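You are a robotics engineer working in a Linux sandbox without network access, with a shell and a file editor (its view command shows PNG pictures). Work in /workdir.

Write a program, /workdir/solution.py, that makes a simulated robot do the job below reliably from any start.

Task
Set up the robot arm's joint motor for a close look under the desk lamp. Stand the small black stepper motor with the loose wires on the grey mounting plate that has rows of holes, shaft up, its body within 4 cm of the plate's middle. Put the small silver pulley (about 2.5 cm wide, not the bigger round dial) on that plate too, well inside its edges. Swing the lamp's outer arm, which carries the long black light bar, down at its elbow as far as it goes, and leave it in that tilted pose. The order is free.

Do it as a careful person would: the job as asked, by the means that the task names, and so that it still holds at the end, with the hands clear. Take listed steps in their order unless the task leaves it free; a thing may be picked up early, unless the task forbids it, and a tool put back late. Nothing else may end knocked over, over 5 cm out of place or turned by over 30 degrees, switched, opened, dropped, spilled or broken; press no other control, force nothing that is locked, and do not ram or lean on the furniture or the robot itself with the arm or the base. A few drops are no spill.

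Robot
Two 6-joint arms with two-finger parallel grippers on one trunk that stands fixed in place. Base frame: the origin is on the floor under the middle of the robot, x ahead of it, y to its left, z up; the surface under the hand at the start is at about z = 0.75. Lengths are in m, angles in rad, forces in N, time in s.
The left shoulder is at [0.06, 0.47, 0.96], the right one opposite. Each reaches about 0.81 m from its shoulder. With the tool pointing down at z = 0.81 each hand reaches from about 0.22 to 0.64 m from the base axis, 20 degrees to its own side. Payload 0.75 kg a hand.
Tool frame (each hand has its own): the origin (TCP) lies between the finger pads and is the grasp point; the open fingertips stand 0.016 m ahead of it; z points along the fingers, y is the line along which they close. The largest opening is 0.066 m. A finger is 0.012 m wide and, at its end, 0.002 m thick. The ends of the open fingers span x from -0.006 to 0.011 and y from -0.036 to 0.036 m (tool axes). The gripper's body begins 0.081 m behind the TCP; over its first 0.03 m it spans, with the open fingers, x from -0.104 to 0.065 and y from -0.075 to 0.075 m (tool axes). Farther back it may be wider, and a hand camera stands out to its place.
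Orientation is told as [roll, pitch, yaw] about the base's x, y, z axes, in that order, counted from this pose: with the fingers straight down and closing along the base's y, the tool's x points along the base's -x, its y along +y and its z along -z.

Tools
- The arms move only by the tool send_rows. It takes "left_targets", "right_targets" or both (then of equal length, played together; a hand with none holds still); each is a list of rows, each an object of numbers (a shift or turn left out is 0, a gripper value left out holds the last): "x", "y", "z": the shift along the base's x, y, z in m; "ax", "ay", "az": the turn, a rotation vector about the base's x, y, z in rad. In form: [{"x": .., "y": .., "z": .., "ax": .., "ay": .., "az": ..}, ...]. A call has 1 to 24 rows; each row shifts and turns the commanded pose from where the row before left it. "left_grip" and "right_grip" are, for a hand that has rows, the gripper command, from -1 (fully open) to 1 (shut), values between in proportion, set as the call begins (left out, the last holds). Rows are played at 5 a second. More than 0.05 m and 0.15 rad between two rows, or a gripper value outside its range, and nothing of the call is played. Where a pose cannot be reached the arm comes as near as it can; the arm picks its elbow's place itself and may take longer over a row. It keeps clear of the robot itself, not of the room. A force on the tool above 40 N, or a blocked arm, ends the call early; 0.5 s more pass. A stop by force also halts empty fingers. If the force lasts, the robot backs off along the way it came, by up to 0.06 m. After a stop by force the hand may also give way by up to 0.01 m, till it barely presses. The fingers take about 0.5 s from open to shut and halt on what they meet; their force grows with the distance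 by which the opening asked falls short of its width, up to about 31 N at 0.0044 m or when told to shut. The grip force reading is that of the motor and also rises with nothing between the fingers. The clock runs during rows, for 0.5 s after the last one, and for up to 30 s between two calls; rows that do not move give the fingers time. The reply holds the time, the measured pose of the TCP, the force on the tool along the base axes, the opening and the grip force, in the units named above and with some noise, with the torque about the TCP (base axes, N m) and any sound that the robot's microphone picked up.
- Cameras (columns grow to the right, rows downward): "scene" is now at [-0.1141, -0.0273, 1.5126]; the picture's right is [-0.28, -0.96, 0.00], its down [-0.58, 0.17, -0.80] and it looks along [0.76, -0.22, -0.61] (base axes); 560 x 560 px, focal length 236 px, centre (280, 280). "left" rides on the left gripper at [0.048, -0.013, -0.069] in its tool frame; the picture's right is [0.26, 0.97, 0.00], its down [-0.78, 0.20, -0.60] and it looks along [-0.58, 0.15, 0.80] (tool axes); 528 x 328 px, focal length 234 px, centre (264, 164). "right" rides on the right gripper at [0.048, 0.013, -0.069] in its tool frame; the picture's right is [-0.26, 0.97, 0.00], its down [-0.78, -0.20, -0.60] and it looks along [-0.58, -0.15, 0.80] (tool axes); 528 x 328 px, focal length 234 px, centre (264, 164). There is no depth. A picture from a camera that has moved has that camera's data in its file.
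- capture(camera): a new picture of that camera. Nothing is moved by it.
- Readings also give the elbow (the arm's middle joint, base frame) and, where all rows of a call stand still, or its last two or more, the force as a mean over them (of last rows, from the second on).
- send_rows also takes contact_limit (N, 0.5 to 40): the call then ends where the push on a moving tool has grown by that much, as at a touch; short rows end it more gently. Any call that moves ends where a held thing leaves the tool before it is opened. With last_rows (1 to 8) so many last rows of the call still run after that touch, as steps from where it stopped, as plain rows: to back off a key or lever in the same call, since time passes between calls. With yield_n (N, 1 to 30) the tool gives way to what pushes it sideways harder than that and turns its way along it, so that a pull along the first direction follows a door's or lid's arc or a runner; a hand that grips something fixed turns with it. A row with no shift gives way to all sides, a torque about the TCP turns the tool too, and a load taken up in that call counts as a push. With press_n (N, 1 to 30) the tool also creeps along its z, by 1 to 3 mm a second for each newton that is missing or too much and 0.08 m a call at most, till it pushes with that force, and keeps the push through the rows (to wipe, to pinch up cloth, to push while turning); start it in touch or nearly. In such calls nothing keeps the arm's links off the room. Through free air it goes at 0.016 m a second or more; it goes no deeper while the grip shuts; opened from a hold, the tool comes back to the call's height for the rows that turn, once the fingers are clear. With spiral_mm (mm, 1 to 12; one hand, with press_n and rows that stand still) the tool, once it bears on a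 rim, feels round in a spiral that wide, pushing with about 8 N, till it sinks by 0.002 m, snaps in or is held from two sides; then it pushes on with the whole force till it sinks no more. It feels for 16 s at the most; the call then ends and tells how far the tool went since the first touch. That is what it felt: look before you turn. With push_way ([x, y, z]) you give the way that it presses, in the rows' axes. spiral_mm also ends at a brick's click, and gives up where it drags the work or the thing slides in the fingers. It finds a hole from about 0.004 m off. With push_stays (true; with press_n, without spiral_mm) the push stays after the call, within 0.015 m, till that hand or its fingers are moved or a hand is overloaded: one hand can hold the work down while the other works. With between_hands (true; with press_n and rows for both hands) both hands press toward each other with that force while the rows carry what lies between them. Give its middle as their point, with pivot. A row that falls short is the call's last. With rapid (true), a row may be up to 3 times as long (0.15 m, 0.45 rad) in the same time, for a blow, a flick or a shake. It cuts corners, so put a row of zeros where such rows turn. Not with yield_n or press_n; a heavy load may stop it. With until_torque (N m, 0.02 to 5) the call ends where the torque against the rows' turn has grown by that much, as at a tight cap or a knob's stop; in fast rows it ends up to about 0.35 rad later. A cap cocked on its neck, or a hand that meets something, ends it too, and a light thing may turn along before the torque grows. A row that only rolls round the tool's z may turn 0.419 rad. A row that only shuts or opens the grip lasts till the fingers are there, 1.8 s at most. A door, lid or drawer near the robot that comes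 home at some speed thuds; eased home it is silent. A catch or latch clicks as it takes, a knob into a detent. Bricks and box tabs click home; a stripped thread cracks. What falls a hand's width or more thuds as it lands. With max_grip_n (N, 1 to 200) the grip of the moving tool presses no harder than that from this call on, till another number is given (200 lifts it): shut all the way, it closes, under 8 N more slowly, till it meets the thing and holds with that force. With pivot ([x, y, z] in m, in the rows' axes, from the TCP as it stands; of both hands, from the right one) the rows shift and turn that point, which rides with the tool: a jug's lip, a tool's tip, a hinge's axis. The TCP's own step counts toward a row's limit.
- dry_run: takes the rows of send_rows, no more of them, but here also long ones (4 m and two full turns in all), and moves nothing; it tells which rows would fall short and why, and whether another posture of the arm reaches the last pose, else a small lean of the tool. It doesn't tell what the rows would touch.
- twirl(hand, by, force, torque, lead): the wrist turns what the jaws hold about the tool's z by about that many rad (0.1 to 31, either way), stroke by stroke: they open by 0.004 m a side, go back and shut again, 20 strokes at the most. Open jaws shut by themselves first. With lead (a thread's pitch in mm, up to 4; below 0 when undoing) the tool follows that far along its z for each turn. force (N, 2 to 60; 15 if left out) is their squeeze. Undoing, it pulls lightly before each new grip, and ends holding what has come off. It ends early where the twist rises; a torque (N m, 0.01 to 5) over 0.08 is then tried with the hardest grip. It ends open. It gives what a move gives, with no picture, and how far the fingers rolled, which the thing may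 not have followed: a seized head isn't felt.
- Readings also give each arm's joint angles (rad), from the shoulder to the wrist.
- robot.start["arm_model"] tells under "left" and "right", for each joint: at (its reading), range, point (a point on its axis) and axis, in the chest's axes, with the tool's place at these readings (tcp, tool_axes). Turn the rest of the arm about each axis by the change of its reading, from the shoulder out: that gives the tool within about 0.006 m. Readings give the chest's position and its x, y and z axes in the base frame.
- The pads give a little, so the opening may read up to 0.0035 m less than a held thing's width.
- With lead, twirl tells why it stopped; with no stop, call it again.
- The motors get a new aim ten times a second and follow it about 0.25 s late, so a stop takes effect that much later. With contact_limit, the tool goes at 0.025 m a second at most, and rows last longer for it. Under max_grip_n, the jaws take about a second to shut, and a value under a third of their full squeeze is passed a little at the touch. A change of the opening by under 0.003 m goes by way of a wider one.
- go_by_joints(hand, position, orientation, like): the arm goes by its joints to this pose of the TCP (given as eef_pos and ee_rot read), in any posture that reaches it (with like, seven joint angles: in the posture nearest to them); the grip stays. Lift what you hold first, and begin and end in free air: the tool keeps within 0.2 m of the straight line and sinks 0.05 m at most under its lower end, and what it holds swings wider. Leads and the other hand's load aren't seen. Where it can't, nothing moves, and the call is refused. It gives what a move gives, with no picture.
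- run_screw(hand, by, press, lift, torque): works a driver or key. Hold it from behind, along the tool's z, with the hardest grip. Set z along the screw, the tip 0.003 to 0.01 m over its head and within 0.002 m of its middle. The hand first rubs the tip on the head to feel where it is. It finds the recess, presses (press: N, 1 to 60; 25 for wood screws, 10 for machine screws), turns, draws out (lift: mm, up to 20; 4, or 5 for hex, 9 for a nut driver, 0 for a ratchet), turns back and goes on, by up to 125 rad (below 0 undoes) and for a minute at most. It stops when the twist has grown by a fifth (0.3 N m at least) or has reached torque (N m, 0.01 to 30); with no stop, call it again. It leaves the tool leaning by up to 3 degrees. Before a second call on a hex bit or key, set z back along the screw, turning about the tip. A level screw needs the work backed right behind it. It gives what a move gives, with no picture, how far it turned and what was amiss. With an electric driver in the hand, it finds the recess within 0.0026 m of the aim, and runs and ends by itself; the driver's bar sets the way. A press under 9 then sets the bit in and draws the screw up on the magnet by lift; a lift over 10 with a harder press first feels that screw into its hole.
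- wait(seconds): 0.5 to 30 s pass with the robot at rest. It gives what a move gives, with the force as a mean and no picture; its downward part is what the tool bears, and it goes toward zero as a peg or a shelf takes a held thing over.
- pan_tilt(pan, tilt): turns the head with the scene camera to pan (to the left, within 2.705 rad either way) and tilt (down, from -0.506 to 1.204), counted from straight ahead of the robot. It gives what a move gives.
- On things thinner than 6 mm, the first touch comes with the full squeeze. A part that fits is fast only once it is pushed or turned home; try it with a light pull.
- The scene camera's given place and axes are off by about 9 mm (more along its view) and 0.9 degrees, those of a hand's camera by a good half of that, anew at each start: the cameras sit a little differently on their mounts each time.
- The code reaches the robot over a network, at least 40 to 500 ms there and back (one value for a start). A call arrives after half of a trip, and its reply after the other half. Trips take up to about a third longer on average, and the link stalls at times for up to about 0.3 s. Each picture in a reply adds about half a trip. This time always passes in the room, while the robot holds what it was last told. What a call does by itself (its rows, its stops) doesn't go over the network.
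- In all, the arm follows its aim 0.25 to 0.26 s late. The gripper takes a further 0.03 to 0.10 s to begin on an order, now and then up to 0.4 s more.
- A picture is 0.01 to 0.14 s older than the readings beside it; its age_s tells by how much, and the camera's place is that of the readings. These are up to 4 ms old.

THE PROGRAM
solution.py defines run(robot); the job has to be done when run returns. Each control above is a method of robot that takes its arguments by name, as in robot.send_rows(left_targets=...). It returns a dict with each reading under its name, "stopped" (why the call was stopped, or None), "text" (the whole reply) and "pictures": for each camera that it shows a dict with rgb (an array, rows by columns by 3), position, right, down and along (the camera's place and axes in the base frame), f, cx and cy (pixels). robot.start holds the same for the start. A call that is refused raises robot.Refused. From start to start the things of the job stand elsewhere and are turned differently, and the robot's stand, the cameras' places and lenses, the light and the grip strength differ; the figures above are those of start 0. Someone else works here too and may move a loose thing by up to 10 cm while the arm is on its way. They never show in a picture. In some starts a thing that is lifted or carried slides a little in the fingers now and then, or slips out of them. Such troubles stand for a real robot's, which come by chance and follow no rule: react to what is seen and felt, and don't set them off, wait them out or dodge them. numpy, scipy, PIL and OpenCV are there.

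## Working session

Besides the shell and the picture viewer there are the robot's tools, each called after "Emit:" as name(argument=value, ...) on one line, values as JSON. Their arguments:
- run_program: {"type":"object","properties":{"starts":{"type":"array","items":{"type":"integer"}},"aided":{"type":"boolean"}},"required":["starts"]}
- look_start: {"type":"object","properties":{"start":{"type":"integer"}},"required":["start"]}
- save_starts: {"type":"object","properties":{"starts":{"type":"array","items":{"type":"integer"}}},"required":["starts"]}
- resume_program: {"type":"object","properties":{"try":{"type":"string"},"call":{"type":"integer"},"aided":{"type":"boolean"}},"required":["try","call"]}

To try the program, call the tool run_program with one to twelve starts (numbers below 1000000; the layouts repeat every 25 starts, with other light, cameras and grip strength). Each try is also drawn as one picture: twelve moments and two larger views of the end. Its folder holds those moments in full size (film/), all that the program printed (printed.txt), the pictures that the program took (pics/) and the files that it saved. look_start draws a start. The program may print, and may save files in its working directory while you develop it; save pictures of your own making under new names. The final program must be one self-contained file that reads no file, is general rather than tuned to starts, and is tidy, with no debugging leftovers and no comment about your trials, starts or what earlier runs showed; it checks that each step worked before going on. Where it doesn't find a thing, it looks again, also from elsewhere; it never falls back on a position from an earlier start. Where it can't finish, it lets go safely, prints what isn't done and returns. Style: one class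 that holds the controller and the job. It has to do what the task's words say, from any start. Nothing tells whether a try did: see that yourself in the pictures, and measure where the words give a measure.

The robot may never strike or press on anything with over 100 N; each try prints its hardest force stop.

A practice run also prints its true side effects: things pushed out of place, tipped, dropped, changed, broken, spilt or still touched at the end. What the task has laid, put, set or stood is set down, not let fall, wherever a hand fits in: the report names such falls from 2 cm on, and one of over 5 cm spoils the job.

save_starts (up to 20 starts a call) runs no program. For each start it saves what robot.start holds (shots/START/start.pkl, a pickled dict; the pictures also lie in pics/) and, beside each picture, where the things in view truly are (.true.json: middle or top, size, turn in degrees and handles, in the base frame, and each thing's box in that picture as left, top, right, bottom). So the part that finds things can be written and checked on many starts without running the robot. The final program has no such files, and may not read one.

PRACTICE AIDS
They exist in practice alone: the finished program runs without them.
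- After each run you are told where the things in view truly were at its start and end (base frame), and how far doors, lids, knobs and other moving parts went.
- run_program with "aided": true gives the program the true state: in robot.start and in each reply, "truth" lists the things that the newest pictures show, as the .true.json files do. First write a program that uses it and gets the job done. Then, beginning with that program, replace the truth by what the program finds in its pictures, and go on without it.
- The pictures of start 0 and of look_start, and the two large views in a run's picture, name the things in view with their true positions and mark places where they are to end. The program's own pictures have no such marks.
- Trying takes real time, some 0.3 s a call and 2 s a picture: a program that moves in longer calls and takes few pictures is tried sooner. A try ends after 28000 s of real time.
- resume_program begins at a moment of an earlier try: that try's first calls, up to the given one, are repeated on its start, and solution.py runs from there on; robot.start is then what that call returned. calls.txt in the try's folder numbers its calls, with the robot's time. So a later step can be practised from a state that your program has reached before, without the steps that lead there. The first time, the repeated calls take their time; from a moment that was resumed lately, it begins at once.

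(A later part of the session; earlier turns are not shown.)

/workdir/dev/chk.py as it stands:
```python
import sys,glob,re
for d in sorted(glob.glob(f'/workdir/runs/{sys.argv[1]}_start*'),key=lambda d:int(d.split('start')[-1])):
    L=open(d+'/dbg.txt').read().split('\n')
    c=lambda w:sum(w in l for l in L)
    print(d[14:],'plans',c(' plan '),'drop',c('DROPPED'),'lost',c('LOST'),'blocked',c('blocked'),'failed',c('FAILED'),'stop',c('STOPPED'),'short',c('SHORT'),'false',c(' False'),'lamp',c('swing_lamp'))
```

Emit:
run_program(starts=[25,26,27,28,29,31,32,33,35,36,37,38], aided=true)

```text
start 25: the program ran to its end; ended at 247 s after 158 calls; force stops 0; side effects: none; picture: runs/022_start25/film.png
truly, at the start (base frame, m): stepper motor middle [0.389, 0.034, 0.766], turned 1.0 degrees; mounting plate top [0.626, -0.097, 0.766], turned -90.0 degrees; large pulley middle [0.39, -0.067, 0.757], turned 114.0 degrees; lamp head middle [0.559, -0.298, 1.253], turned to -25.0 degrees (shut -25.0, open 25.0); bolt middle [0.3, -0.62, 0.759], turned -10.0 degrees; nut middle [0.375, -0.615, 0.754], turned -90.0 degrees; run switch middle [0.367, -0.711, 0.794], turned to -22.0 degrees (shut -22.0, open 22.0); bolt middle [0.29, -0.655, 0.759], turned 7.0 degrees; steel parts dish middle [0.36, 0.66, 0.771], turned -90.0 degrees; nut middle [0.385, -0.645, 0.754], turned -70.0 degrees
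truly, at the end (base frame, m): stepper motor middle [0.651, -0.056, 0.782], turned 39.0 degrees; mounting plate top [0.626, -0.097, 0.766], turned -90.0 degrees; large pulley middle [0.605, -0.196, 0.773], turned 105.0 degrees; lamp head middle [0.633, -0.298, 1.104], turned to 25.0 degrees (shut -25.0, open 25.0); bolt middle [0.3, -0.62, 0.759], turned -10.0 degrees; bolt middle [0.29, -0.655, 0.759], turned 7.0 degrees; nut middle [0.375, -0.615, 0.754], turned -90.0 degrees; run switch middle [0.367, -0.711, 0.794], turned to -22.0 degrees (shut -22.0, open 22.0); steel parts dish middle [0.36, 0.66, 0.771], turned -90.0 degrees; washer middle [0.42, -0.62, 0.751], turned -90.0 degrees; washer middle [0.44, -0.65, 0.751], turned -90.0 degrees; motor test jig middle [0.385, -0.76, 0.78], turned -90.0 degrees; test disc middle [0.385, -0.8, 0.822], turned to -0.0 degrees (shut 0.0, open 360.0); supply lead middle [0.57, -0.631, 0.753]; supply lead middle [0.612, -0.616, 0.753]
truly, parts that move: lamp head turns from -25 (shut) to 25 (open) degrees: -25 at the start, -25 to 25 on the way, 25 at the end; run switch turns from -22 (shut) to 22 (open) degrees: -22 at the start, -22 to -22 on the way, -22 at the end; kitchen scale tare button slides from 0 (shut) to 2 (open) mm: -0 at the start, -0 to -0 on the way, -0 at the end; test disc turns from 0 (shut) to 360 (open) degrees: -0 at the start, -0 to -0 on the way, -0 at the end; space key slides from 0 (shut) to 4 (open) mm: -0 at the start, -0 to -0 on the way, -0 at the end; right arrow key slides from 0 (shut) to 4 (open) mm: -0 at the start, -0 to -0 on the way, -0 at the end; right alt key slides from 0 (shut) to 4 (open) mm: -0 at the start, -0 to -0 on the way, -0 at the end; system key slides from 0 (shut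) to 4 (open) mm: -0 at the start, -0 to -0 on the way, -0 at the end
Done.

start 26: the program ran to its end; ended at 166 s after 107 calls; force stops 0; side effects: none; picture: runs/022_start26/film.png
truly, at the start (base frame, m): stepper motor middle [0.353, 0.006, 0.766], turned 100.0 degrees; mounting plate top [0.576, -0.097, 0.766], turned -90.0 degrees; large pulley middle [0.259, -0.225, 0.757], turned 96.0 degrees; lamp head middle [0.509, -0.298, 1.253], turned to -25.0 degrees (shut -25.0, open 25.0); nut middle [0.325, -0.615, 0.754], turned -90.0 degrees; bolt middle [0.25, -0.62, 0.759], turned -10.0 degrees; steel parts dish middle [0.31, 0.66, 0.771], turned -90.0 degrees; run switch middle [0.317, -0.711, 0.794], turned to -22.0 degrees (shut -22.0, open 22.0); upper door latch middle [0.679, -0.465, 0.934], turned to 0.0 degrees (shut 0.0, open 90.0); washer middle [0.37, -0.62, 0.751], turned -90.0 degrees; nut middle [0.335, -0.645, 0.754], turned -70.0 degrees; bolt middle [0.24, -0.655, 0.759], turned 7.0 degrees
truly, at the end (base frame, m): stepper motor middle [0.603, -0.072, 0.782], turned 36.0 degrees; mounting plate top [0.576, -0.097, 0.766], turned -90.0 degrees; large pulley middle [0.551, -0.177, 0.773], turned 80.0 degrees; lamp head middle [0.582, -0.298, 1.105], turned to 24.4 degrees (shut -25.0, open 25.0); bolt middle [0.25, -0.62, 0.759], turned -10.0 degrees; nut middle [0.325, -0.615, 0.754], turned -90.0 degrees; steel parts dish middle [0.31, 0.66, 0.771], turned -90.0 degrees; bolt middle [0.24, -0.655, 0.759], turned 7.0 degrees; washer middle [0.37, -0.62, 0.751], turned -90.0 degrees; nut middle [0.335, -0.645, 0.754], turned -70.0 degrees; run switch middle [0.317, -0.711, 0.794], turned to -22.0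 degrees (shut -22.0, open 22.0); washer middle [0.39, -0.65, 0.751], turned -90.0 degrees; motor test jig middle [0.335, -0.76, 0.78], turned -90.0 degrees; test disc middle [0.335, -0.8, 0.822], turned to -0.0 degrees (shut 0.0, open 360.0); supply lead middle [0.52, -0.631, 0.753]; kitchen scale tare button middle [0.234, 0.805, 0.769], slid to -0.0 (shut 0.0, open 0.002)
truly, parts that move: lamp head turns from -25 (shut) to 25 (open) degrees: -25 at the start, -25 to 24.4 on the way, 24.4 at the end; run switch turns from -22 (shut) to 22 (open) degrees: -22 at the start, -22 to -22 on the way, -22 at the end; upper door latch turns from 0 (shut) to 90 (open) degrees: 0 at the start, 0 to 0 on the way, 0 at the end; kitchen scale tare button slides from 0 (shut) to 2 (open) mm: -0 at the start, -0 to -0 on the way, -0 at the end; test disc turns from 0 (shut) to 360 (open) degrees: -0 at the start, -0 to -0 on the way, -0 at the end; motor shaft turns from 0 (shut) to 360 (open) degrees: 0 at the start, 0 to 0 on the way, 0 at the end; left arrow key slides from 0 (shut) to 4 (open) mm: -0 at the start, -0 to -0 on the way, -0 at the end; down arrow key slides from 0 (shut) to 4 (open) mm: -0 at the start, -0 to -0 on the way, -0 at the end
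Done.

start 27: the program ran to its end; ended at 234 s after 145 calls; force stops 0; side effects: none; picture: runs/022_start27/film.png
truly, at the start (base frame, m): stepper motor middle [0.355, 0.112, 0.766], turned -84.0 degrees; mounting plate top [0.626, -0.097, 0.766], turned -90.0 degrees; large pulley middle [0.367, -0.226, 0.757], turned -51.0 degrees; lamp head middle [0.559, -0.298, 1.253], turned to -25.0 degrees (shut -25.0, open 25.0); bolt middle [0.3, -0.62, 0.759], turned -10.0 degrees; nut middle [0.375, -0.615, 0.754], turned -90.0 degrees; bolt middle [0.29, -0.655, 0.759], turned 7.0 degrees; steel parts dish middle [0.36, 0.66, 0.771], turned -90.0 degrees; nut middle [0.385, -0.645, 0.754], turned -70.0 degrees
truly, at the end (base frame, m): stepper motor middle [0.663, -0.048, 0.782], turned 39.0 degrees; mounting plate top [0.626, -0.097, 0.766], turned -90.0 degrees; large pulley middle [0.618, -0.161, 0.773], turned -67.0 degrees; lamp head middle [0.633, -0.298, 1.104], turned to 25.0 degrees (shut -25.0, open 25.0); bolt middle [0.3, -0.62, 0.759], turned -10.0 degrees; bolt middle [0.29, -0.655, 0.759], turned 7.0 degrees; nut middle [0.375, -0.615, 0.754], turned -90.0 degrees; run switch middle [0.367, -0.711, 0.794], turned to -22.0 degrees (shut -22.0, open 22.0); washer middle [0.42, -0.62, 0.751], turned -90.0 degrees; steel parts dish middle [0.36, 0.66, 0.771], turned -90.0 degrees; washer middle [0.44, -0.65, 0.751], turned -90.0 degrees; motor test jig middle [0.385, -0.76, 0.78], turned -90.0 degrees; test disc middle [0.385, -0.8, 0.822], turned to -0.0 degrees (shut 0.0, open 360.0); supply lead middle [0.57, -0.631, 0.753]; supply lead middle [0.612, -0.616, 0.753]
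truly, parts that move: lamp head turns from -25 (shut) to 25 (open) degrees: -25 at the start, -25 to 25 on the way, 25 at the end; kitchen scale tare button slides from 0 (shut) to 2 (open) mm: -0 at the start, -0 to -0 on the way, -0 at the end; test disc turns from 0 (shut) to 360 (open) degrees: -0 at the start, -0 to -0 on the way, -0 at the end; down arrow key slides from 0 (shut) to 4 (open) mm: -0 at the start, -0 to -0 on the way, -0 at the end; right arrow key slides from 0 (shut) to 4 (open) mm: -0 at the start, -0 to -0 on the way, -0 at the end; upper door latch turns from 0 (shut) to 90 (open) degrees: 0 at the start, 0 to 0 on the way, 0 at the end; right ctrl key slides from 0 (shut) to 4 (open) mm: -0 at the start, -0 to -0 on the way, -0 at the end; menu key slides from 0 (shut) to 4 (open) mm: -0 at the start, -0 to -0 on the way, -0 at the end
Done.

start 28: the program ran to its end; ended at 184 s after 142 calls; force stops 0; side effects: none; picture: runs/022_start28/film.png
truly, at the start (base frame, m): stepper motor middle [0.365, 0.202, 0.766], turned 110.0 degrees; mounting plate top [0.626, -0.097, 0.766], turned -90.0 degrees; large pulley middle [0.465, -0.265, 0.757], turned 119.0 degrees; lamp head middle [0.559, -0.298, 1.253], turned to -25.0 degrees (shut -25.0, open 25.0); bolt middle [0.3, -0.62, 0.759], turned -10.0 degrees; nut middle [0.375, -0.615, 0.754], turned -90.0 degrees; steel parts dish middle [0.36, 0.66, 0.771], turned -90.0 degrees; bolt middle [0.29, -0.655, 0.759], turned 7.0 degrees; run switch middle [0.367, -0.711, 0.794], turned to -22.0 degrees (shut -22.0, open 22.0)
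truly, at the end (base frame, m): stepper motor middle [0.669, -0.071, 0.782], turned 35.0 degrees; mounting plate top [0.626, -0.097, 0.766], turned -90.0 degrees; large pulley middle [0.583, -0.19, 0.773], turned 127.0 degrees; lamp head middle [0.633, -0.298, 1.104], turned to 25.0 degrees (shut -25.0, open 25.0); bolt middle [0.3, -0.62, 0.759], turned -10.0 degrees; bolt middle [0.29, -0.655, 0.759], turned 7.0 degrees; nut middle [0.375, -0.615, 0.754], turned -90.0 degrees; steel parts dish middle [0.36, 0.66, 0.771], turned -90.0 degrees; washer middle [0.42, -0.62, 0.751], turned -90.0 degrees; washer middle [0.44, -0.65, 0.751], turned -90.0 degrees; motor test jig middle [0.385, -0.76, 0.78], turned -90.0 degrees; test disc middle [0.385, -0.8, 0.822], turned to -0.0 degrees (shut 0.0, open 360.0); supply lead middle [0.57, -0.631, 0.753]; supply lead middle [0.612, -0.616, 0.753]; kitchen scale middle [0.37, 0.86, 0.759], turned -90.0 degrees; crumpled tissue middle [0.628, 0.347, 0.764]
truly, parts that move: lamp head turns from -25 (shut) to 25 (open) degrees: -25 at the start, -25 to 25 on the way, 25 at the end; run switch turns from -22 (shut) to 22 (open) degrees: -22 at the start, -22 to -22 on the way, -22 at the end; kitchen scale tare button slides from 0 (shut) to 2 (open) mm: -0 at the start, -0 to -0 on the way, -0 at the end; motor shaft turns from 0 (shut) to 360 (open) degrees: -0 at the start, -0 to -0 on the way, 0 at the end; test disc turns from 0 (shut) to 360 (open) degrees: -0 at the start, -0 to -0 on the way, -0 at the end; right arrow key slides from 0 (shut) to 4 (open) mm: -0 at the start, -0 to -0 on the way, -0 at the end; down arrow key slides from 0 (shut) to 4 (open) mm: -0 at the start, -0 to -0 on the way, -0 at the end;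 left arrow key slides from 0 (shut) to 4 (open) mm: -0 at the start, -0 to -0 on the way, -0 at the end
Done.

start 29: the program ran to its end; ended at 238 s after 157 calls; force stops 0; side effects: none; picture: runs/022_start29/film.png
truly, at the start (base frame, m): stepper motor middle [0.308, 0.104, 0.766], turned -150.0 degrees; mounting plate top [0.626, -0.147, 0.766], turned -90.0 degrees; large pulley middle [0.388, -0.268, 0.757], turned 47.0 degrees; lamp head middle [0.559, -0.348, 1.253], turned to -25.0 degrees (shut -25.0, open 25.0); steel parts dish middle [0.36, 0.61, 0.771], turned -90.0 degrees; bolt middle [0.3, -0.67, 0.759], turned -10.0 degrees
truly, at the end (base frame, m): stepper motor middle [0.661, -0.092, 0.782], turned 36.0 degrees; mounting plate top [0.626, -0.147, 0.766], turned -90.0 degrees; large pulley middle [0.605, -0.251, 0.773], turned 46.0 degrees; lamp head middle [0.633, -0.348, 1.104], turned to 25.0 degrees (shut -25.0, open 25.0); steel parts dish middle [0.36, 0.61, 0.771], turned -90.0 degrees; bolt middle [0.3, -0.67, 0.759], turned -10.0 degrees; nut middle [0.375, -0.665, 0.754], turned -90.0 degrees; bolt middle [0.29, -0.705, 0.759], turned 7.0 degrees; washer middle [0.42, -0.67, 0.751], turned -90.0 degrees; washer middle [0.44, -0.7, 0.751], turned -90.0 degrees; motor test jig middle [0.385, -0.81, 0.78], turned -90.0 degrees; test disc middle [0.385, -0.85, 0.822], turned to -0.0 degrees (shut 0.0, open 360.0); kitchen scale middle [0.37, 0.81, 0.759], turned -90.0 degrees; supply lead middle [0.57, -0.681, 0.753]; supply lead middle [0.612, -0.666, 0.753]
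truly, parts that move: lamp head turns from -25 (shut) to 25 (open) degrees: -25 at the start, -25 to 25 on the way, 25 at the end; kitchen scale tare button slides from 0 (shut) to 2 (open) mm: -0 at the start, -0 to -0 on the way, -0 at the end; test disc turns from 0 (shut) to 360 (open) degrees: -0 at the start, -0 to -0 on the way, -0 at the end; right arrow key slides from 0 (shut) to 4 (open) mm: -0 at the start, -0 to -0 on the way, -0 at the end; down arrow key slides from 0 (shut) to 4 (open) mm: -0 at the start, -0 to -0 on the way, -0 at the end; left arrow key slides from 0 (shut) to 4 (open) mm: -0 at the start, -0 to -0 on the way, -0 at the end; right ctrl key slides from 0 (shut) to 4 (open) mm: -0 at the start, -0 to -0 on the way, -0 at the end; menu key slides from 0 (shut) to 4 (open) mm: -0 at the start, -0 to -0 on the way, -0 at the end
Done.

start 31: the program ran to its end; ended at 341 s after 257 calls; force stops 0; side effects: none; picture: runs/022_start31/film.png
truly, at the start (base frame, m): stepper motor middle [0.244, 0.054, 0.766], turned -98.0 degrees; mounting plate top [0.576, -0.097, 0.766], turned -90.0 degrees; large pulley middle [0.246, -0.109, 0.757], turned -52.0 degrees; lamp head middle [0.509, -0.298, 1.253], turned to -25.0 degrees (shut -25.0, open 25.0); nut middle [0.325, -0.615, 0.754], turned -90.0 degrees; bolt middle [0.25, -0.62, 0.759], turned -10.0 degrees; washer middle [0.37, -0.62, 0.751], turned -90.0 degrees; steel parts dish middle [0.31, 0.66, 0.771], turned -90.0 degrees; upper door latch middle [0.679, -0.465, 0.934], turned to 0.0 degrees (shut 0.0, open 90.0); nut middle [0.335, -0.645, 0.754], turned -70.0 degrees; bolt middle [0.24, -0.655, 0.759], turned 7.0 degrees
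truly, at the end (base frame, m): stepper motor middle [0.597, -0.046, 0.782], turned 37.0 degrees; mounting plate top [0.576, -0.097, 0.766], turned -90.0 degrees; large pulley middle [0.542, -0.172, 0.773], turned -78.0 degrees; lamp head middle [0.583, -0.298, 1.104], turned to 25.0 degrees (shut -25.0, open 25.0); bolt middle [0.25, -0.62, 0.759], turned -10.0 degrees; nut middle [0.325, -0.615, 0.754], turned -90.0 degrees; bolt middle [0.24, -0.655, 0.759], turned 7.0 degrees; nut middle [0.335, -0.645, 0.754], turned -70.0 degrees; washer middle [0.37, -0.62, 0.751], turned -90.0 degrees; run switch middle [0.317, -0.711, 0.794], turned to -22.0 degrees (shut -22.0, open 22.0); washer middle [0.39, -0.65, 0.751], turned -90.0 degrees; motor test jig middle [0.335, -0.76, 0.78], turned -90.0 degrees; test disc middle [0.335, -0.8, 0.822], turned to -0.0 degrees (shut 0.0, open 360.0); supply lead middle [0.52, -0.631, 0.753]; supply lead middle [0.562, -0.616, 0.753]; crumpled tissue middle [0.578, 0.347, 0.764]
truly, parts that move: lamp head turns from -25 (shut) to 25 (open) degrees: -25 at the start, -25 to 25 on the way, 25 at the end; upper door latch turns from 0 (shut) to 90 (open) degrees: 0 at the start, 0 to 0 on the way, 0 at the end; kitchen scale tare button slides from 0 (shut) to 2 (open) mm: -0 at the start, -0 to -0 on the way, -0 at the end; test disc turns from 0 (shut) to 360 (open) degrees: -0 at the start, -0 to -0 on the way, -0 at the end; space key slides from 0 (shut) to 4 (open) mm: -0 at the start, -0 to -0 on the way, -0 at the end; alt key slides from 0 (shut) to 4 (open) mm: -0 at the start, -0 to -0 on the way, -0 at the end; function key slides from 0 (shut) to 4 (open) mm: -0 at the start, -0 to -0 on the way, -0 at the end; right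 shift key slides from 0 (shut) to 4 (open) mm: -0 at the start, -0 to -0 on the way, -0 at the end
Done.

start 32: the program ran to its end; ended at 300 s after 183 calls; force stops 0; side effects: none; picture: runs/022_start32/film.png
truly, at the start (base frame, m): stepper motor middle [0.424, 0.133, 0.766], turned -46.0 degrees; mounting plate top [0.626, -0.097, 0.766], turned -90.0 degrees; large pulley middle [0.447, -0.283, 0.757], turned 13.0 degrees; lamp head middle [0.559, -0.298, 1.253], turned to -25.0 degrees (shut -25.0, open 25.0); bolt middle [0.3, -0.62, 0.759], turned -10.0 degrees; nut middle [0.375, -0.615, 0.754], turned -90.0 degrees; run switch middle [0.367, -0.711, 0.794], turned to -22.0 degrees (shut -22.0, open 22.0); bolt middle [0.29, -0.655, 0.759], turned 7.0 degrees; steel parts dish middle [0.36, 0.66, 0.771], turned -90.0 degrees; nut middle [0.385, -0.645, 0.754], turned -70.0 degrees
truly, at the end (base frame, m): stepper motor middle [0.658, -0.052, 0.782], turned 38.0 degrees; mounting plate top [0.626, -0.097, 0.766], turned -90.0 degrees; large pulley middle [0.6, -0.168, 0.773], turned 20.0 degrees; lamp head middle [0.622, -0.298, 1.114], turned to 20.5 degrees (shut -25.0, open 25.0); bolt middle [0.3, -0.62, 0.759], turned -10.0 degrees; bolt middle [0.29, -0.655, 0.759], turned 7.0 degrees; nut middle [0.375, -0.615, 0.754], turned -90.0 degrees; nut middle [0.385, -0.645, 0.754], turned -70.0 degrees; run switch middle [0.367, -0.711, 0.794], turned to -22.0 degrees (shut -22.0, open 22.0); washer middle [0.42, -0.62, 0.751], turned -90.0 degrees; steel parts dish middle [0.36, 0.66, 0.771], turned -90.0 degrees; washer middle [0.44, -0.65, 0.751], turned -90.0 degrees; motor test jig middle [0.385, -0.76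, 0.78], turned -90.0 degrees; test disc middle [0.385, -0.8, 0.822], turned to -0.0 degrees (shut 0.0, open 360.0); supply lead middle [0.57, -0.631, 0.753]; supply lead middle [0.612, -0.616, 0.753]
truly, parts that move: lamp head turns from -25 (shut) to 25 (open) degrees: -25 at the start, -25 to 20.5 on the way, 20.5 at the end; run switch turns from -22 (shut) to 22 (open) degrees: -22 at the start, -22 to -22 on the way, -22 at the end; kitchen scale tare button slides from 0 (shut) to 2 (open) mm: -0 at the start, -0 to -0 on the way, -0 at the end; motor shaft turns from 0 (shut) to 360 (open) degrees: 0 at the start, -9.3 to 0 on the way, -9.3 at the end; test disc turns from 0 (shut) to 360 (open) degrees: -0 at the start, -0 to -0 on the way, -0 at the end; right arrow key slides from 0 (shut) to 4 (open) mm: -0 at the start, -0 to -0 on the way, -0 at the end; down arrow key slides from 0 (shut) to 4 (open) mm: -0 at the start, -0 to -0 on the way, -0 at the end; lower door latch turns from 0 (shut) to 90 (open) degrees: -0 at the start, -0 to -0 on the way, -0 at the end
Done.

start 33: the program ran to its end; ended at 192 s after 137 calls; force stops 0; side effects: none; picture: runs/022_start33/film.png
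truly, at the start (base frame, m): stepper motor middle [0.325, 0.075, 0.766], turned -66.0 degrees; mounting plate top [0.626, -0.097, 0.766], turned -90.0 degrees; large pulley middle [0.481, -0.268, 0.757], turned -134.0 degrees; lamp head middle [0.559, -0.298, 1.253], turned to -25.0 degrees (shut -25.0, open 25.0); bolt middle [0.3, -0.62, 0.759], turned -10.0 degrees; nut middle [0.375, -0.615, 0.754], turned -90.0 degrees; bolt middle [0.29, -0.655, 0.759], turned 7.0 degrees; steel parts dish middle [0.36, 0.66, 0.771], turned -90.0 degrees; nut middle [0.385, -0.645, 0.754], turned -70.0 degrees
truly, at the end (base frame, m): stepper motor middle [0.66, -0.053, 0.782], turned 37.0 degrees; mounting plate top [0.626, -0.097, 0.766], turned -90.0 degrees; large pulley middle [0.601, -0.182, 0.773], turned -127.0 degrees; lamp head middle [0.633, -0.298, 1.104], turned to 25.0 degrees (shut -25.0, open 25.0); bolt middle [0.3, -0.62, 0.759], turned -10.0 degrees; bolt middle [0.29, -0.655, 0.759], turned 7.0 degrees; nut middle [0.375, -0.615, 0.754], turned -90.0 degrees; nut middle [0.385, -0.645, 0.754], turned -70.0 degrees; washer middle [0.42, -0.62, 0.751], turned -90.0 degrees; washer middle [0.44, -0.65, 0.751], turned -90.0 degrees; motor test jig middle [0.385, -0.76, 0.78], turned -90.0 degrees; test disc middle [0.385, -0.8, 0.822], turned to -0.0 degrees (shut 0.0, open 360.0); supply lead middle [0.57, -0.631, 0.753]; supply lead middle [0.612, -0.616, 0.753]
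truly, parts that move: lamp head turns from -25 (shut) to 25 (open) degrees: -25 at the start, -25 to 25 on the way, 25 at the end; kitchen scale tare button slides from 0 (shut) to 2 (open) mm: -0 at the start, -0 to -0 on the way, -0 at the end; test disc turns from 0 (shut) to 360 (open) degrees: -0 at the start, -0 to -0 on the way, -0 at the end; upper door latch turns from 0 (shut) to 90 (open) degrees: 0 at the start, 0 to 0 on the way, 0 at the end; right shift key slides from 0 (shut) to 4 (open) mm: -0 at the start, -0 to -0 on the way, -0 at the end; enter key slides from 0 (shut) to 4 (open) mm: -0 at the start, -0 to -0 on the way, -0 at the end; page down key slides from 0 (shut) to 4 (open) mm: -0 at the start, -0 to -0 on the way, -0 at the end; right arrow key slides from 0 (shut) to 4 (open) mm: -0 at the start, -0 to -0 on the way, -0 at the end
Done.

start 35: the program ran to its end; ended at 221 s after 143 calls; force stops 0; side effects: none; picture: runs/022_start35/film.png
truly, at the start (base frame, m): stepper motor middle [0.444, 0.139, 0.766], turned -37.0 degrees; mounting plate top [0.626, -0.097, 0.766], turned -90.0 degrees; large pulley middle [0.404, -0.161, 0.757], turned -74.0 degrees; lamp head middle [0.559, -0.298, 1.253], turned to -25.0 degrees (shut -25.0, open 25.0); bolt middle [0.3, -0.62, 0.759], turned -10.0 degrees; nut middle [0.375, -0.615, 0.754], turned -90.0 degrees; steel parts dish middle [0.36, 0.66, 0.771], turned -90.0 degrees; run switch middle [0.367, -0.711, 0.794], turned to -22.0 degrees (shut -22.0, open 22.0); bolt middle [0.29, -0.655, 0.759], turned 7.0 degrees; nut middle [0.385, -0.645, 0.754], turned -70.0 degrees
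truly, at the end (base frame, m): stepper motor middle [0.665, -0.06, 0.782], turned 36.0 degrees; mounting plate top [0.626, -0.097, 0.766], turned -90.0 degrees; large pulley middle [0.609, -0.177, 0.773], turned -90.0 degrees; lamp head middle [0.631, -0.298, 1.106], turned to 24.0 degrees (shut -25.0, open 25.0); bolt middle [0.3, -0.62, 0.759], turned -10.0 degrees; bolt middle [0.29, -0.655, 0.759], turned 7.0 degrees; nut middle [0.375, -0.615, 0.754], turned -90.0 degrees; steel parts dish middle [0.36, 0.66, 0.771], turned -90.0 degrees; washer middle [0.42, -0.62, 0.751], turned -90.0 degrees; washer middle [0.44, -0.65, 0.751], turned -90.0 degrees; motor test jig middle [0.385, -0.76, 0.78], turned -90.0 degrees; test disc middle [0.385, -0.8, 0.822], turned to -0.0 degrees (shut 0.0, open 360.0); supply lead middle [0.57, -0.631, 0.753]; supply lead middle [0.612, -0.616, 0.753]; kitchen scale middle [0.37, 0.86, 0.759], turned -90.0 degrees
truly, parts that move: lamp head turns from -25 (shut) to 25 (open) degrees: -25 at the start, -25 to 24 on the way, 24 at the end; run switch turns from -22 (shut) to 22 (open) degrees: -22 at the start, -22 to -22 on the way, -22 at the end; kitchen scale tare button slides from 0 (shut) to 2 (open) mm: -0 at the start, -0 to -0 on the way, -0 at the end; motor shaft turns from 0 (shut) to 360 (open) degrees: 0 at the start, 0 to 0 on the way, 0 at the end; test disc turns from 0 (shut) to 360 (open) degrees: -0 at the start, -0 to -0 on the way, -0 at the end; left arrow key slides from 0 (shut) to 4 (open) mm: -0 at the start, -0 to -0 on the way, -0 at the end; down arrow key slides from 0 (shut) to 4 (open) mm: -0 at the start, -0 to -0 on the way, -0 at the end; right arrow key slides from 0 (shut) to 4 (open) mm: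 -0 at the start, -0 to -0 on the way, -0 at the end
Done.

start 36: the program ran to its end; ended at 173 s after 115 calls; force stops 0; side effects: none; picture: runs/022_start36/film.png
truly, at the start (base frame, m): stepper motor middle [0.445, 0.166, 0.766], turned 44.0 degrees; mounting plate top [0.626, -0.097, 0.766], turned -90.0 degrees; large pulley middle [0.336, -0.301, 0.757], turned 121.0 degrees; lamp head middle [0.559, -0.298, 1.253], turned to -25.0 degrees (shut -25.0, open 25.0); bolt middle [0.3, -0.62, 0.759], turned -10.0 degrees; nut middle [0.375, -0.615, 0.754], turned -90.0 degrees; bolt middle [0.29, -0.655, 0.759], turned 7.0 degrees; steel parts dish middle [0.36, 0.66, 0.771], turned -90.0 degrees; nut middle [0.385, -0.645, 0.754], turned -70.0 degrees
truly, at the end (base frame, m): stepper motor middle [0.649, -0.042, 0.782], turned 43.0 degrees; mounting plate top [0.626, -0.097, 0.766], turned -90.0 degrees; large pulley middle [0.614, -0.177, 0.773], turned 146.0 degrees; lamp head middle [0.633, -0.298, 1.104], turned to 25.0 degrees (shut -25.0, open 25.0); bolt middle [0.3, -0.62, 0.759], turned -10.0 degrees; bolt middle [0.29, -0.655, 0.759], turned 7.0 degrees; nut middle [0.375, -0.615, 0.754], turned -90.0 degrees; run switch middle [0.367, -0.711, 0.794], turned to -22.0 degrees (shut -22.0, open 22.0); washer middle [0.42, -0.62, 0.751], turned -90.0 degrees; steel parts dish middle [0.36, 0.66, 0.771], turned -90.0 degrees; washer middle [0.44, -0.65, 0.751], turned -90.0 degrees; motor test jig middle [0.385, -0.76, 0.78], turned -90.0 degrees; test disc middle [0.385, -0.8, 0.822], turned to -0.0 degrees (shut 0.0, open 360.0); supply lead middle [0.57, -0.631, 0.753]; supply lead middle [0.612, -0.616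, 0.753]; kitchen scale middle [0.37, 0.86, 0.759], turned -90.0 degrees
truly, parts that move: lamp head turns from -25 (shut) to 25 (open) degrees: -25 at the start, -25 to 25 on the way, 25 at the end; kitchen scale tare button slides from 0 (shut) to 2 (open) mm: -0 at the start, -0 to -0 on the way, -0 at the end; motor shaft turns from 0 (shut) to 360 (open) degrees: 0 at the start, 0 to 0 on the way, 0 at the end; test disc turns from 0 (shut) to 360 (open) degrees: -0 at the start, -0 to -0 on the way, -0 at the end; upper door latch turns from 0 (shut) to 90 (open) degrees: 0 at the start, 0 to 0 on the way, 0 at the end; lower door latch turns from 0 (shut) to 90 (open) degrees: -0 at the start, -0 to -0 on the way, -0 at the end; right arrow key slides from 0 (shut) to 4 (open) mm: -0 at the start, -0 to -0 on the way, -0 at the end; down arrow key slides from 0 (shut) to 4 (open) mm: -0 at the start, -0 to -0 on the way, -0 at the end
Done.

start 37: the program ran to its end; ended at 996 s after 449 calls; force stops 0; side effects: none; picture: runs/022_start37/film.png
truly, at the start (base frame, m): stepper motor middle [0.462, -0.043, 0.766], turned -85.0 degrees; mounting plate top [0.626, -0.097, 0.766], turned -90.0 degrees; large pulley middle [0.367, -0.134, 0.757], turned -170.0 degrees; lamp head middle [0.559, -0.298, 1.253], turned to -25.0 degrees (shut -25.0, open 25.0); bolt middle [0.3, -0.62, 0.759], turned -10.0 degrees; nut middle [0.375, -0.615, 0.754], turned -90.0 degrees; bolt middle [0.29, -0.655, 0.759], turned 7.0 degrees; steel parts dish middle [0.36, 0.66, 0.771], turned -90.0 degrees; nut middle [0.385, -0.645, 0.754], turned -70.0 degrees
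truly, at the end (base frame, m): stepper motor middle [0.462, -0.043, 0.766], turned -85.0 degrees; mounting plate top [0.626, -0.097, 0.766], turned -90.0 degrees; large pulley middle [0.613, -0.197, 0.773], turned 171.0 degrees; lamp head middle [0.633, -0.298, 1.104], turned to 25.0 degrees (shut -25.0, open 25.0); bolt middle [0.3, -0.62, 0.759], turned -10.0 degrees; bolt middle [0.29, -0.655, 0.759], turned 7.0 degrees; nut middle [0.375, -0.615, 0.754], turned -90.0 degrees; washer middle [0.42, -0.62, 0.751], turned -90.0 degrees; washer middle [0.44, -0.65, 0.751], turned -90.0 degrees; motor test jig middle [0.385, -0.76, 0.78], turned -90.0 degrees; test disc middle [0.385, -0.8, 0.822], turned to -0.0 degrees (shut 0.0, open 360.0); supply lead middle [0.57, -0.631, 0.753]; supply lead middle [0.612, -0.616, 0.753]
truly, parts that move: lamp head turns from -25 (shut) to 25 (open) degrees: -25 at the start, -25 to 25 on the way, 25 at the end; kitchen scale tare button slides from 0 (shut) to 2 (open) mm: -0 at the start, -0 to -0 on the way, -0 at the end; test disc turns from 0 (shut) to 360 (open) degrees: -0 at the start, -0 to -0 on the way, -0 at the end; down arrow key slides from 0 (shut) to 4 (open) mm: -0 at the start, -0 to -0 on the way, -0 at the end; right arrow key slides from 0 (shut) to 4 (open) mm: -0 at the start, -0 to -0 on the way, -0 at the end; space key slides from 0 (shut) to 4 (open) mm: -0 at the start, -0 to -0 on the way, -0 at the end; motor shaft turns from 0 (shut) to 360 (open) degrees: 0 at the start, 0 to 0 on the way, 0 at the end; right alt key slides from 0 (shut) to 4 (open) mm: -0 at the start, -0 to -0 on the way, -0 at the end
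Not done: motor

start 38: the program ran to its end; ended at 192 s after 150 calls; force stops 0; side effects: none; picture: runs/022_start38/film.png
truly, at the start (base frame, m): stepper motor middle [0.416, 0.065, 0.766], turned -8.0 degrees; mounting plate top [0.626, -0.097, 0.766], turned -90.0 degrees; large pulley middle [0.297, -0.174, 0.757], turned 95.0 degrees; lamp head middle [0.559, -0.298, 1.253], turned to -25.0 degrees (shut -25.0, open 25.0); bolt middle [0.3, -0.62, 0.759], turned -10.0 degrees; nut middle [0.375, -0.615, 0.754], turned -90.0 degrees; run switch middle [0.367, -0.711, 0.794], turned to -22.0 degrees (shut -22.0, open 22.0); bolt middle [0.29, -0.655, 0.759], turned 7.0 degrees; steel parts dish middle [0.36, 0.66, 0.771], turned -90.0 degrees; nut middle [0.385, -0.645, 0.754], turned -70.0 degrees
truly, at the end (base frame, m): stepper motor middle [0.665, -0.066, 0.782], turned 36.0 degrees; mounting plate top [0.626, -0.097, 0.766], turned -90.0 degrees; large pulley middle [0.594, -0.189, 0.773], turned 81.0 degrees; lamp head middle [0.633, -0.298, 1.104], turned to 25.0 degrees (shut -25.0, open 25.0); bolt middle [0.3, -0.62, 0.759], turned -10.0 degrees; nut middle [0.375, -0.615, 0.754], turned -90.0 degrees; bolt middle [0.29, -0.655, 0.759], turned 7.0 degrees; washer middle [0.42, -0.62, 0.751], turned -90.0 degrees; run switch middle [0.367, -0.711, 0.794], turned to -22.0 degrees (shut -22.0, open 22.0); washer middle [0.44, -0.65, 0.751], turned -90.0 degrees; motor test jig middle [0.385, -0.76, 0.78], turned -90.0 degrees; test disc middle [0.385, -0.8, 0.822], turned to -0.0 degrees (shut 0.0, open 360.0); supply lead middle [0.57, -0.631, 0.753]; supply lead middle [0.612, -0.616, 0.753]
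truly, parts that move: lamp head turns from -25 (shut) to 25 (open) degrees: -25 at the start, -25 to 25 on the way, 25 at the end; run switch turns from -22 (shut) to 22 (open) degrees: -22 at the start, -22 to -22 on the way, -22 at the end; kitchen scale tare button slides from 0 (shut) to 2 (open) mm: -0 at the start, -0 to -0 on the way, -0 at the end; test disc turns from 0 (shut) to 360 (open) degrees: -0 at the start, -0 to -0 on the way, -0 at the end; motor shaft turns from 0 (shut) to 360 (open) degrees: 0 at the start, 0 to 0 on the way, 0 at the end; menu key slides from 0 (shut) to 4 (open) mm: -0 at the start, -0 to -0 on the way, -0 at the end; right ctrl key slides from 0 (shut) to 4 (open) mm: -0 at the start, -0 to -0 on the way, -0 at the end; system key slides from 0 (shut) to 4 (open) mm: -0 at the start, -0 to -0 on the way, -0 at the end
Done.
```

```bash
cd /workdir; python dev/chk.py 022
```

```text
022_start25 plans 4 drop 1 lost 1 blocked 0 failed 0 stop 0 short 0 false 0 lamp 1
022_start26 plans 2 drop 0 lost 0 blocked 0 failed 0 stop 0 short 0 false 0 lamp 1
022_start27 plans 3 drop 0 lost 0 blocked 0 failed 0 stop 0 short 0 false 0 lamp 1
022_start28 plans 3 drop 0 lost 0 blocked 0 failed 0 stop 0 short 0 false 0 lamp 1
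022_start29 plans 3 drop 0 lost 0 blocked 0 failed 0 stop 0 short 0 false 0 lamp 1
022_start31 plans 5 drop 0 lost 1 blocked 0 failed 0 stop 0 short 0 false 0 lamp 1
022_start32 plans 5 drop 2 lost 0 blocked 0 failed 0 stop 0 short 0 false 0 lamp 1
022_start33 plans 3 drop 0 lost 0 blocked 0 failed 0 stop 0 short 0 false 0 lamp 1
022_start35 plans 3 drop 0 lost 0 blocked 0 failed 0 stop 0 short 0 false 0 lamp 1
022_start36 plans 2 drop 0 lost 0 blocked 0 failed 0 stop 0 short 0 false 0 lamp 1
022_start37 plans 28 drop 0 lost 27 blocked 27 failed 27 stop 0 short 0 false 3 lamp 1
022_start38 plans 3 drop 0 lost 0 blocked 0 failed 0 stop 0 short 0 false 0 lamp 1
```

```bash
cd /workdir; grep -E "feel|swing|bar seen" runs/022_start*/dbg.txt runs/017_start*/dbg.txt | grep -B1 "bar seen" | grep feel | cut -c6-220; echo; awk '$1>38 && $1<130' runs/022_start37/dbg.txt | cut -c1-150
```

```text
022_start25/dbg.txt: 236.2 feel True [581, -212, 1166] [2.3, 2.7, 1.3, 2.8, 2.7, 2.2, 1.5, 2.8, 2.0, 1.3, 1.2, 1.4, 1.8, 2.1, 2.1, 2.0, 1.6, 1.4, 2.5, 2.5, 1.2, 1.6, 1.1, 2.2, 1.3, 0.3, -0.2] Fz 11.4 -> [623, -210, 
022_start26/dbg.txt: 155.9 feel True [546, -217, 1158] [2.7, 2.0, 1.3, 1.3, 2.5, 1.3, 1.8, 1.7, 1.9, 1.4, 1.8, 1.3, 1.6, 1.2, 1.4, 1.4, 1.5, 1.4] Fz 15.8 -> [574, -216, 1127]
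022_start27/dbg.txt: 223.8 feel True [600, -219, 1149] [2.1, 1.9, 2.2, 2.7, 1.6, 1.7, 5.0, 0.9, 1.6, 2.0, 4.5, 2.3, 1.3, 1.4, 1.3, 1.4, 0.0, 0.0] Fz 9.8 -> [627, -220, 1115]
022_start28/dbg.txt: 174.6 feel True [602, -215, 1156] [2.0, 2.9, 1.6, 2.0, 2.8, 1.2, 2.2, 1.0, 1.6, 1.4, 1.3, 1.4, 1.4, 1.6, 1.8, 1.3, 1.7] Fz 12.8 -> [627, -216, 1125]
022_start29/dbg.txt: 227.7 feel True [571, -254, 1174] [2.8, 2.9, 2.3, 2.7, 1.9, 2.4, 2.2, 3.0, 1.9, 2.2, 1.9, 1.8, 3.1, 2.0, 2.2, 2.2, 2.2, 1.9, 2.0, 1.9, 2.1, 2.1, 1.7, 2.0, 1.5, 2.1, 2.6, 1.8, 0.2, -0.1, 0.0] Fz 
022_start31/dbg.txt: 330.4 feel True [533, -212, 1160] [1.4, 1.9, 2.3, 2.2, 2.9, 2.6, 1.8, 2.0, 1.5, 1.3, 2.2, 2.5, 2.1, 2.5, 2.0, 1.4, 2.0, 1.8, 2.4, 2.6, 1.2, 1.6, 1.4, 2.3, 1.1, 0.0, 0.0] Fz 13.4 -> [574, -213, 1
022_start32/dbg.txt: 289.2 feel True [610, -229, 1147] [1.3, 1.6, 1.2, 1.3, 1.2, 1.3, 1.2, 2.0, 1.8, 1.3] Fz 13.2 -> [622, -230, 1130]
022_start33/dbg.txt: 183.1 feel True [609, -218, 1143] [1.7, 1.7, 2.1, 2.3, 1.5, 4.4, 1.3, 4.0, 1.3, 3.4, 1.3, 1.7, 2.0, 1.0, 0.1, 0.0] Fz 9.0 -> [631, -220, 1113]
022_start35/dbg.txt: 210.9 feel True [594, -222, 1150] [2.2, 1.7, 1.5, 1.7, 1.5, 1.5, 1.5, 1.6, 1.3, 1.8, 1.8, 1.7, 1.5, 1.3, 1.4, 1.3, 1.9] Fz 12.7 -> [620, -222, 1120]
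022_start36/dbg.txt: 163.2 feel True [592, -210, 1160] [2.2, 1.7, 2.3, 1.8, 3.0, 3.1, 1.6, 2.4, 3.8, 2.1, 2.4, 2.2, 2.5, 1.7, 1.8, 1.5, 2.5, 1.7, 1.8, 1.1, 1.4, 1.1, 0.1, -0.1] Fz 10.4 -> [628, -212, 1115]
022_start37/dbg.txt: 401.6 feel True [593, -208, 1154] [2.7, 2.5, 2.1, 2.0, 2.0, 2.1, 1.9, 4.1, 1.6, 1.6, 2.5, 1.8, 1.3, 1.9, 1.6, 1.7, 1.6, 0.9, 0.0, 0.2] Fz 10.5 -> [622, -209, 1118]
022_start38/dbg.txt: 183.8 feel True [587, -201, 1165] [1.3, 2.1, 1.7, 2.2, 2.6, 1.5, 2.1, 2.1, 2.1, 2.6, 1.6, 1.3, 2.0, 1.8, 1.4, 1.8, 2.2, 1.9, 1.7, 1.7, 2.1, 1.2, 0.2, 0.1] Fz 13.0 -> [621, -200, 1125]
017_start16/dbg.txt: 173.6 feel True [543, -221, 1155] [2.8, 1.3, 3.1, 1.7, 2.0, 1.9, 1.9, 1.5, 2.0, 1.9, 1.7, 1.6, 1.9, 1.9, 1.7, 1.2, 1.9, 1.8, 0.5, -0.1] Fz 12.7 -> [572, -220, 1121]
017_start17/dbg.txt: 366.4 feel True [578, -319, 1163] [1.4, 1.4, 2.2, 2.3, 1.9, 1.7, 2.4, 2.2, 3.8, 6.5, 2.2, 2.3, 3.0, 5.1, 3.6, 2.8, 2.7, 2.9, 2.2, 0.1, -0.8] Fz 4.6 -> [610, -322, 1113]
017_start20/dbg.txt: 189.4 feel True [592, -207, 1157] [2.3, 1.8, 1.8, 1.9, 1.6, 2.9, 2.3, 3.0, 2.4, 3.3, 1.5, 3.4, 3.1, 1.4, 1.8, 2.2, 2.3, 1.7, 1.1, 0.7, 0.0, 0.1] Fz 9.8 -> [625, -208, 1115]
017_start22/dbg.txt: 204.4 feel True [566, -211, 1173] [0.7, 3.2, 2.2, 2.1, 2.5, 2.3, 2.6, 2.3, 2.6, 2.3, 1.9, 2.4, 2.2, 2.0, 2.3, 2.7, 2.1, 3.0, 1.7, 1.9, 2.8, 1.8, 1.7, 1.9, 2.1, 1.7, 1.9, 1.4, 1.0, 0.0, 0.1, -0.2
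017_start24/dbg.txt: 182.3 feel True [595, -205, 1158] [3.1, 1.8, 2.5, 1.9, 1.9, 3.0, 2.6, 4.2, 1.0, 1.4, 2.2, 3.4, 1.5, 3.8, 1.5, 2.2, 1.2, 1.5, 2.1, 0.2, -0.3, 0.0] Fz 9.2 -> [630, -206, 1116]
017_start8/dbg.txt: 263.3 feel True [601, -222, 1155] [2.4, 2.0, 2.6, 2.4, 1.5, 1.7, 2.6, 4.4, 1.0, 3.0, 4.2, 1.5, 1.8, 1.4, 2.1, 1.3, 2.0, 1.2, 2.1, 0.4, 0.0] Fz 9.8 -> [634, -222, 1113]

  39.9 move r [614, -189, 810] h0.47 t0.30 e[-2, -2, -3] F[-27.0, -13.7, 2.1] o0.0235 
  39.9   find pulley near [616, -191, 779] -> [617, -189, 777, 10, 51, -43] sup 0.56 true ([611, -196, 781], 2)
  39.9 carry foot [3, -1, 30]
  42.0 move r [612, -191, 807] h0.47 t0.30 e[2, -1, 0] F[18.2, 8.7, -0.7] o0.0235 
  43.3 move r [614, -192, 802] h0.46 t0.30 e[-2, 0, -7] F[-1.0, 0.2, 4.6] o0.0235 
  49.8 feel True [613, -192, 795] [2.4, 1.7, 0.1] Fz 9.5 -> [614, -192, 791]
  51.6 grip ('right', 0.052) 0.0516
  53.7 move r [575, -211, 859] h0.45 t0.28 e[-1, 1, -2] F[22.5, 11.8, -3.6] o0.0516 
  55.5 move r [568, -215, 910] h0.47 t0.15 e[0, 0, 3] F[-24.9, -11.9, -3.8] o0.0516 
  55.5   find pulley near [614, -192, 766] -> [621, -195, 764, 32, -6, -10] sup 0.53 true ([613, -197, 766], 0)
  60.1 move r [270, -500, 980] h0.00 t0.00 e[0, 0, -14] F[14.3, -0.6, -0.3] o0.0516 
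  60.1   spots pulley [[628, -206, 766], [294, -624, 750], [427, -624, 750]] plate [641, -106, 766, -10]
  60.1 confirm pulley True plate [634, -94, 766, -10] true [0.626, -0.097, 0.766]
  60.1 bring pulley True
  65.4 move r [424, -35, 894] h0.87 t0.15 e[-3, 2, -7] F[-18.4, -21.5, -2.7] o0.0516 
  65.4   find motor near [458, 4, 750] -> [453, 20, 741, 103, -10, -39] sup 0.73 true ([444, 9, 750], -85.0, 0)
  74.7 move r [270, -500, 980] h0.00 t0.00 e[3, 1, 6] F[12.4, -2.5, 0.8] o0.0516 
  74.7 plan motor left [453, 20, 741] h-1.47 t0.00 -> [410, 40, 750] h0.97 t0.00 held 0.017 dry 0 
  76.9 grip ('left', 0.06) 0.06
  81.8 move l [450, 40, 848] h-1.47 t0.00 e[-1, 0, -2] F[-10.4, 11.8, 1.2] o0.06 
  81.8   find motor near [453, 20, 741] -> [447, 3, 745, 126, -34, -15] sup 0.84 true ([444, 9, 750], -85.0, 0)
  84.9 move l [446, 13, 807] h-1.44 t0.00 e[-1, 0, -1] F[-20.8, 25.3, 0.7] o0.06 
  84.9   find motor near [447, 3, 745] -> [446, 4, 745, 119, -35, -14] sup 0.84 true ([444, 9, 750], -85.0, 0)
  87.5 move l [445, 9, 790] h-1.45 t0.00 e[2, -2, 3] F[-2.0, 3.7, 4.1] o0.06 
  87.5   find motor near [446, 4, 745] -> [446, 4, 745, 123, -29, -9] sup 0.81 true ([444, 9, 750], -85.0, 0)
  87.5 move l [446, 6, 779] h-1.45 t0.00 e[2, 1, 13] F[-2.0, 3.7, 4.1] o0.06 FAILED
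  87.5 approach LOST blocked
  90.8 move l [445, 26, 862] h-1.45 t0.01 e[-2, 4, -10] F[22.9, -27.5, -2.7] o0.06 
  95.0 move l [270, 500, 980] h0.00 t0.00 e[1, -3, 13] F[13.1, 1.3, 2.3] o0.06 
  99.5 move r [421, -20, 894] h0.90 t0.15 e[1, -2, -8] F[-17.7, -22.1, -4.1] o0.0516 
  99.5   find motor near [453, 20, 750] -> [453, 20, 742, 104, -11, -42] sup 0.72 true ([444, 9, 750], -85.0, 0)
 109.4 move r [270, -500, 980] h0.00 t0.00 e[2, 3, 9] F[12.8, -1.9, 1.5] o0.0516 
 109.4 plan motor left [453, 20, 742] h-1.47 t0.00 -> [408, 41, 750] h-1.47 t0.00 held 0.031 dry 0 
 111.4 grip ('left', 0.06) 0.06
 116.0 move l [449, 40, 863] h-1.47 t0.00 e[2, -1, -8] F[-20.6, 22.9, -1.7] o0.06 
 116.0   find motor near [453, 20, 742] -> [447, 3, 745, 117, -26, -10] sup 0.83 true ([444, 9, 750], -85.0, 0)
 119.1 move l [446, 13, 821] h-1.45 t0.00 e[0, 0, 0] F[-19.1, 22.1, 0.8] o0.06 
 119.1   find motor near [447, 3, 745] -> [446, 4, 746, 111, -27, -9] sup 0.85 true ([444, 9, 750], -85.0, 0)
 121.8 move l [446, 9, 805] h-1.46 t0.00 e[3, -3, 1] F[6.8, -7.3, 1.7] o0.06 
 121.8   find motor near [446, 4, 746] -> [446, 4, 745, 116, -30, -10] sup 0.83 true ([444, 9, 750], -85.0, 0)
 121.8 move l [445, 7, 793] h-1.45 t0.00 e[3, 0, 12] F[6.8, -7.3, 1.7] o0.06 FAILED
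 121.8 approach LOST blocked blocked
 125.0 move l [446, 25, 875] h-1.46 t0.01 e[-1, 4, -7] F[23.5, -27.0, -2.0] o0.06 
 129.3 move l [270, 500, 980] h0.00 t0.00 e[1, -3, 15] F[13.1, 0.1, 1.2] o0.06 
```

```bash
cd /workdir; tail -14 runs/022_start32/dbg.txt | cut -c1-200; grep find_fix runs/022_start32/dbg.txt;  awk '$1>40' runs/022_start31/dbg.txt | grep -E "plan|LOST|approach" | cut -c1-150
```

```text
 260.1 bring motor True
 262.5 grip ('right', 0.066) 0.0659
 268.1 move r [565, -226, 1303] h-0.01 t1.25 e[2, 0, -7] F[-14.8, -11.1, -11.8] o0.0659 
 273.5 move r [606, -227, 1137] h-0.01 t1.47 e[4, -2, 10] F[2.5, -0.4, 10.7] o0.0658 
 289.2 feel True [610, -229, 1147] [1.3, 1.6, 1.2, 1.3, 1.2, 1.3, 1.2, 2.0, 1.8, 1.3] Fz 13.2 -> [622, -230, 1130]
 292.0 move r [522, -230, 1160] h-0.02 t1.49 e[-3, 3, -8] F[13.3, 9.7, 0.4] o0.0659 
 296.1 move r [270, -500, 1060] h0.00 t0.30 e[-2, 3, 4] F[9.6, -1.8, 5.0] o0.0659 
 297.8 move r [270, -500, 980] h0.00 t0.00 e[4, -3, -3] F[-0.3, -1.2, 6.0] o0.0659 
 297.8   bar seen at 69.0
 297.8 swing_lamp True [20.5, [0.622, -0.298, 1.114], [0.756, -0.349, 1.258]]
 297.8   spots pulley [[598, -177, 766], [418, -612, 750], [288, -624, 750]] plate [630, -105, 766, -6]
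 297.8 confirm pulley True plate [628, -100, 766, -6] true [0.626, -0.097, 0.766]
 297.8   spots motor [[622, -97, 766], [292, 621, 750], [592, -167, 766]] plate [628, -100, 766, -6]
 297.8 confirm motor True plate [631, -104, 766, -6] true [0.626, -0.097, 0.766]
   6.7 find_fixtures bar [542, -287, 1240, -10, 0, 0] mounts [[5, 3, -7, -4, -5, 4], [4, -3, -2, 7, 5, 5]] [[0.538, -0.229, 1.251]]
  53.3 approach miss [-1, 0, -3]
  91.1 plan pulley right [557, -144, 762] h0.41 t0.30 -> [547, -175, 766] h0.54 t0.30 held 0.015 dry 0 
 106.5 approach miss [1, 0, -1]
 143.7 plan motor left [230, 104, 747] h-1.68 t0.02 r-0.17 -> [378, 40, 750] h1.01 t0.02 held 0.020 dry 30 
 178.3 approach miss [-2, 1, -1]
 224.1 plan motor right [374, 25, 745] h1.00 t0.45 -> [565, -95, 766] h0.69 t0.45 held 0.017 dry 0 
 240.4 approach miss [1, -1, 0]
```

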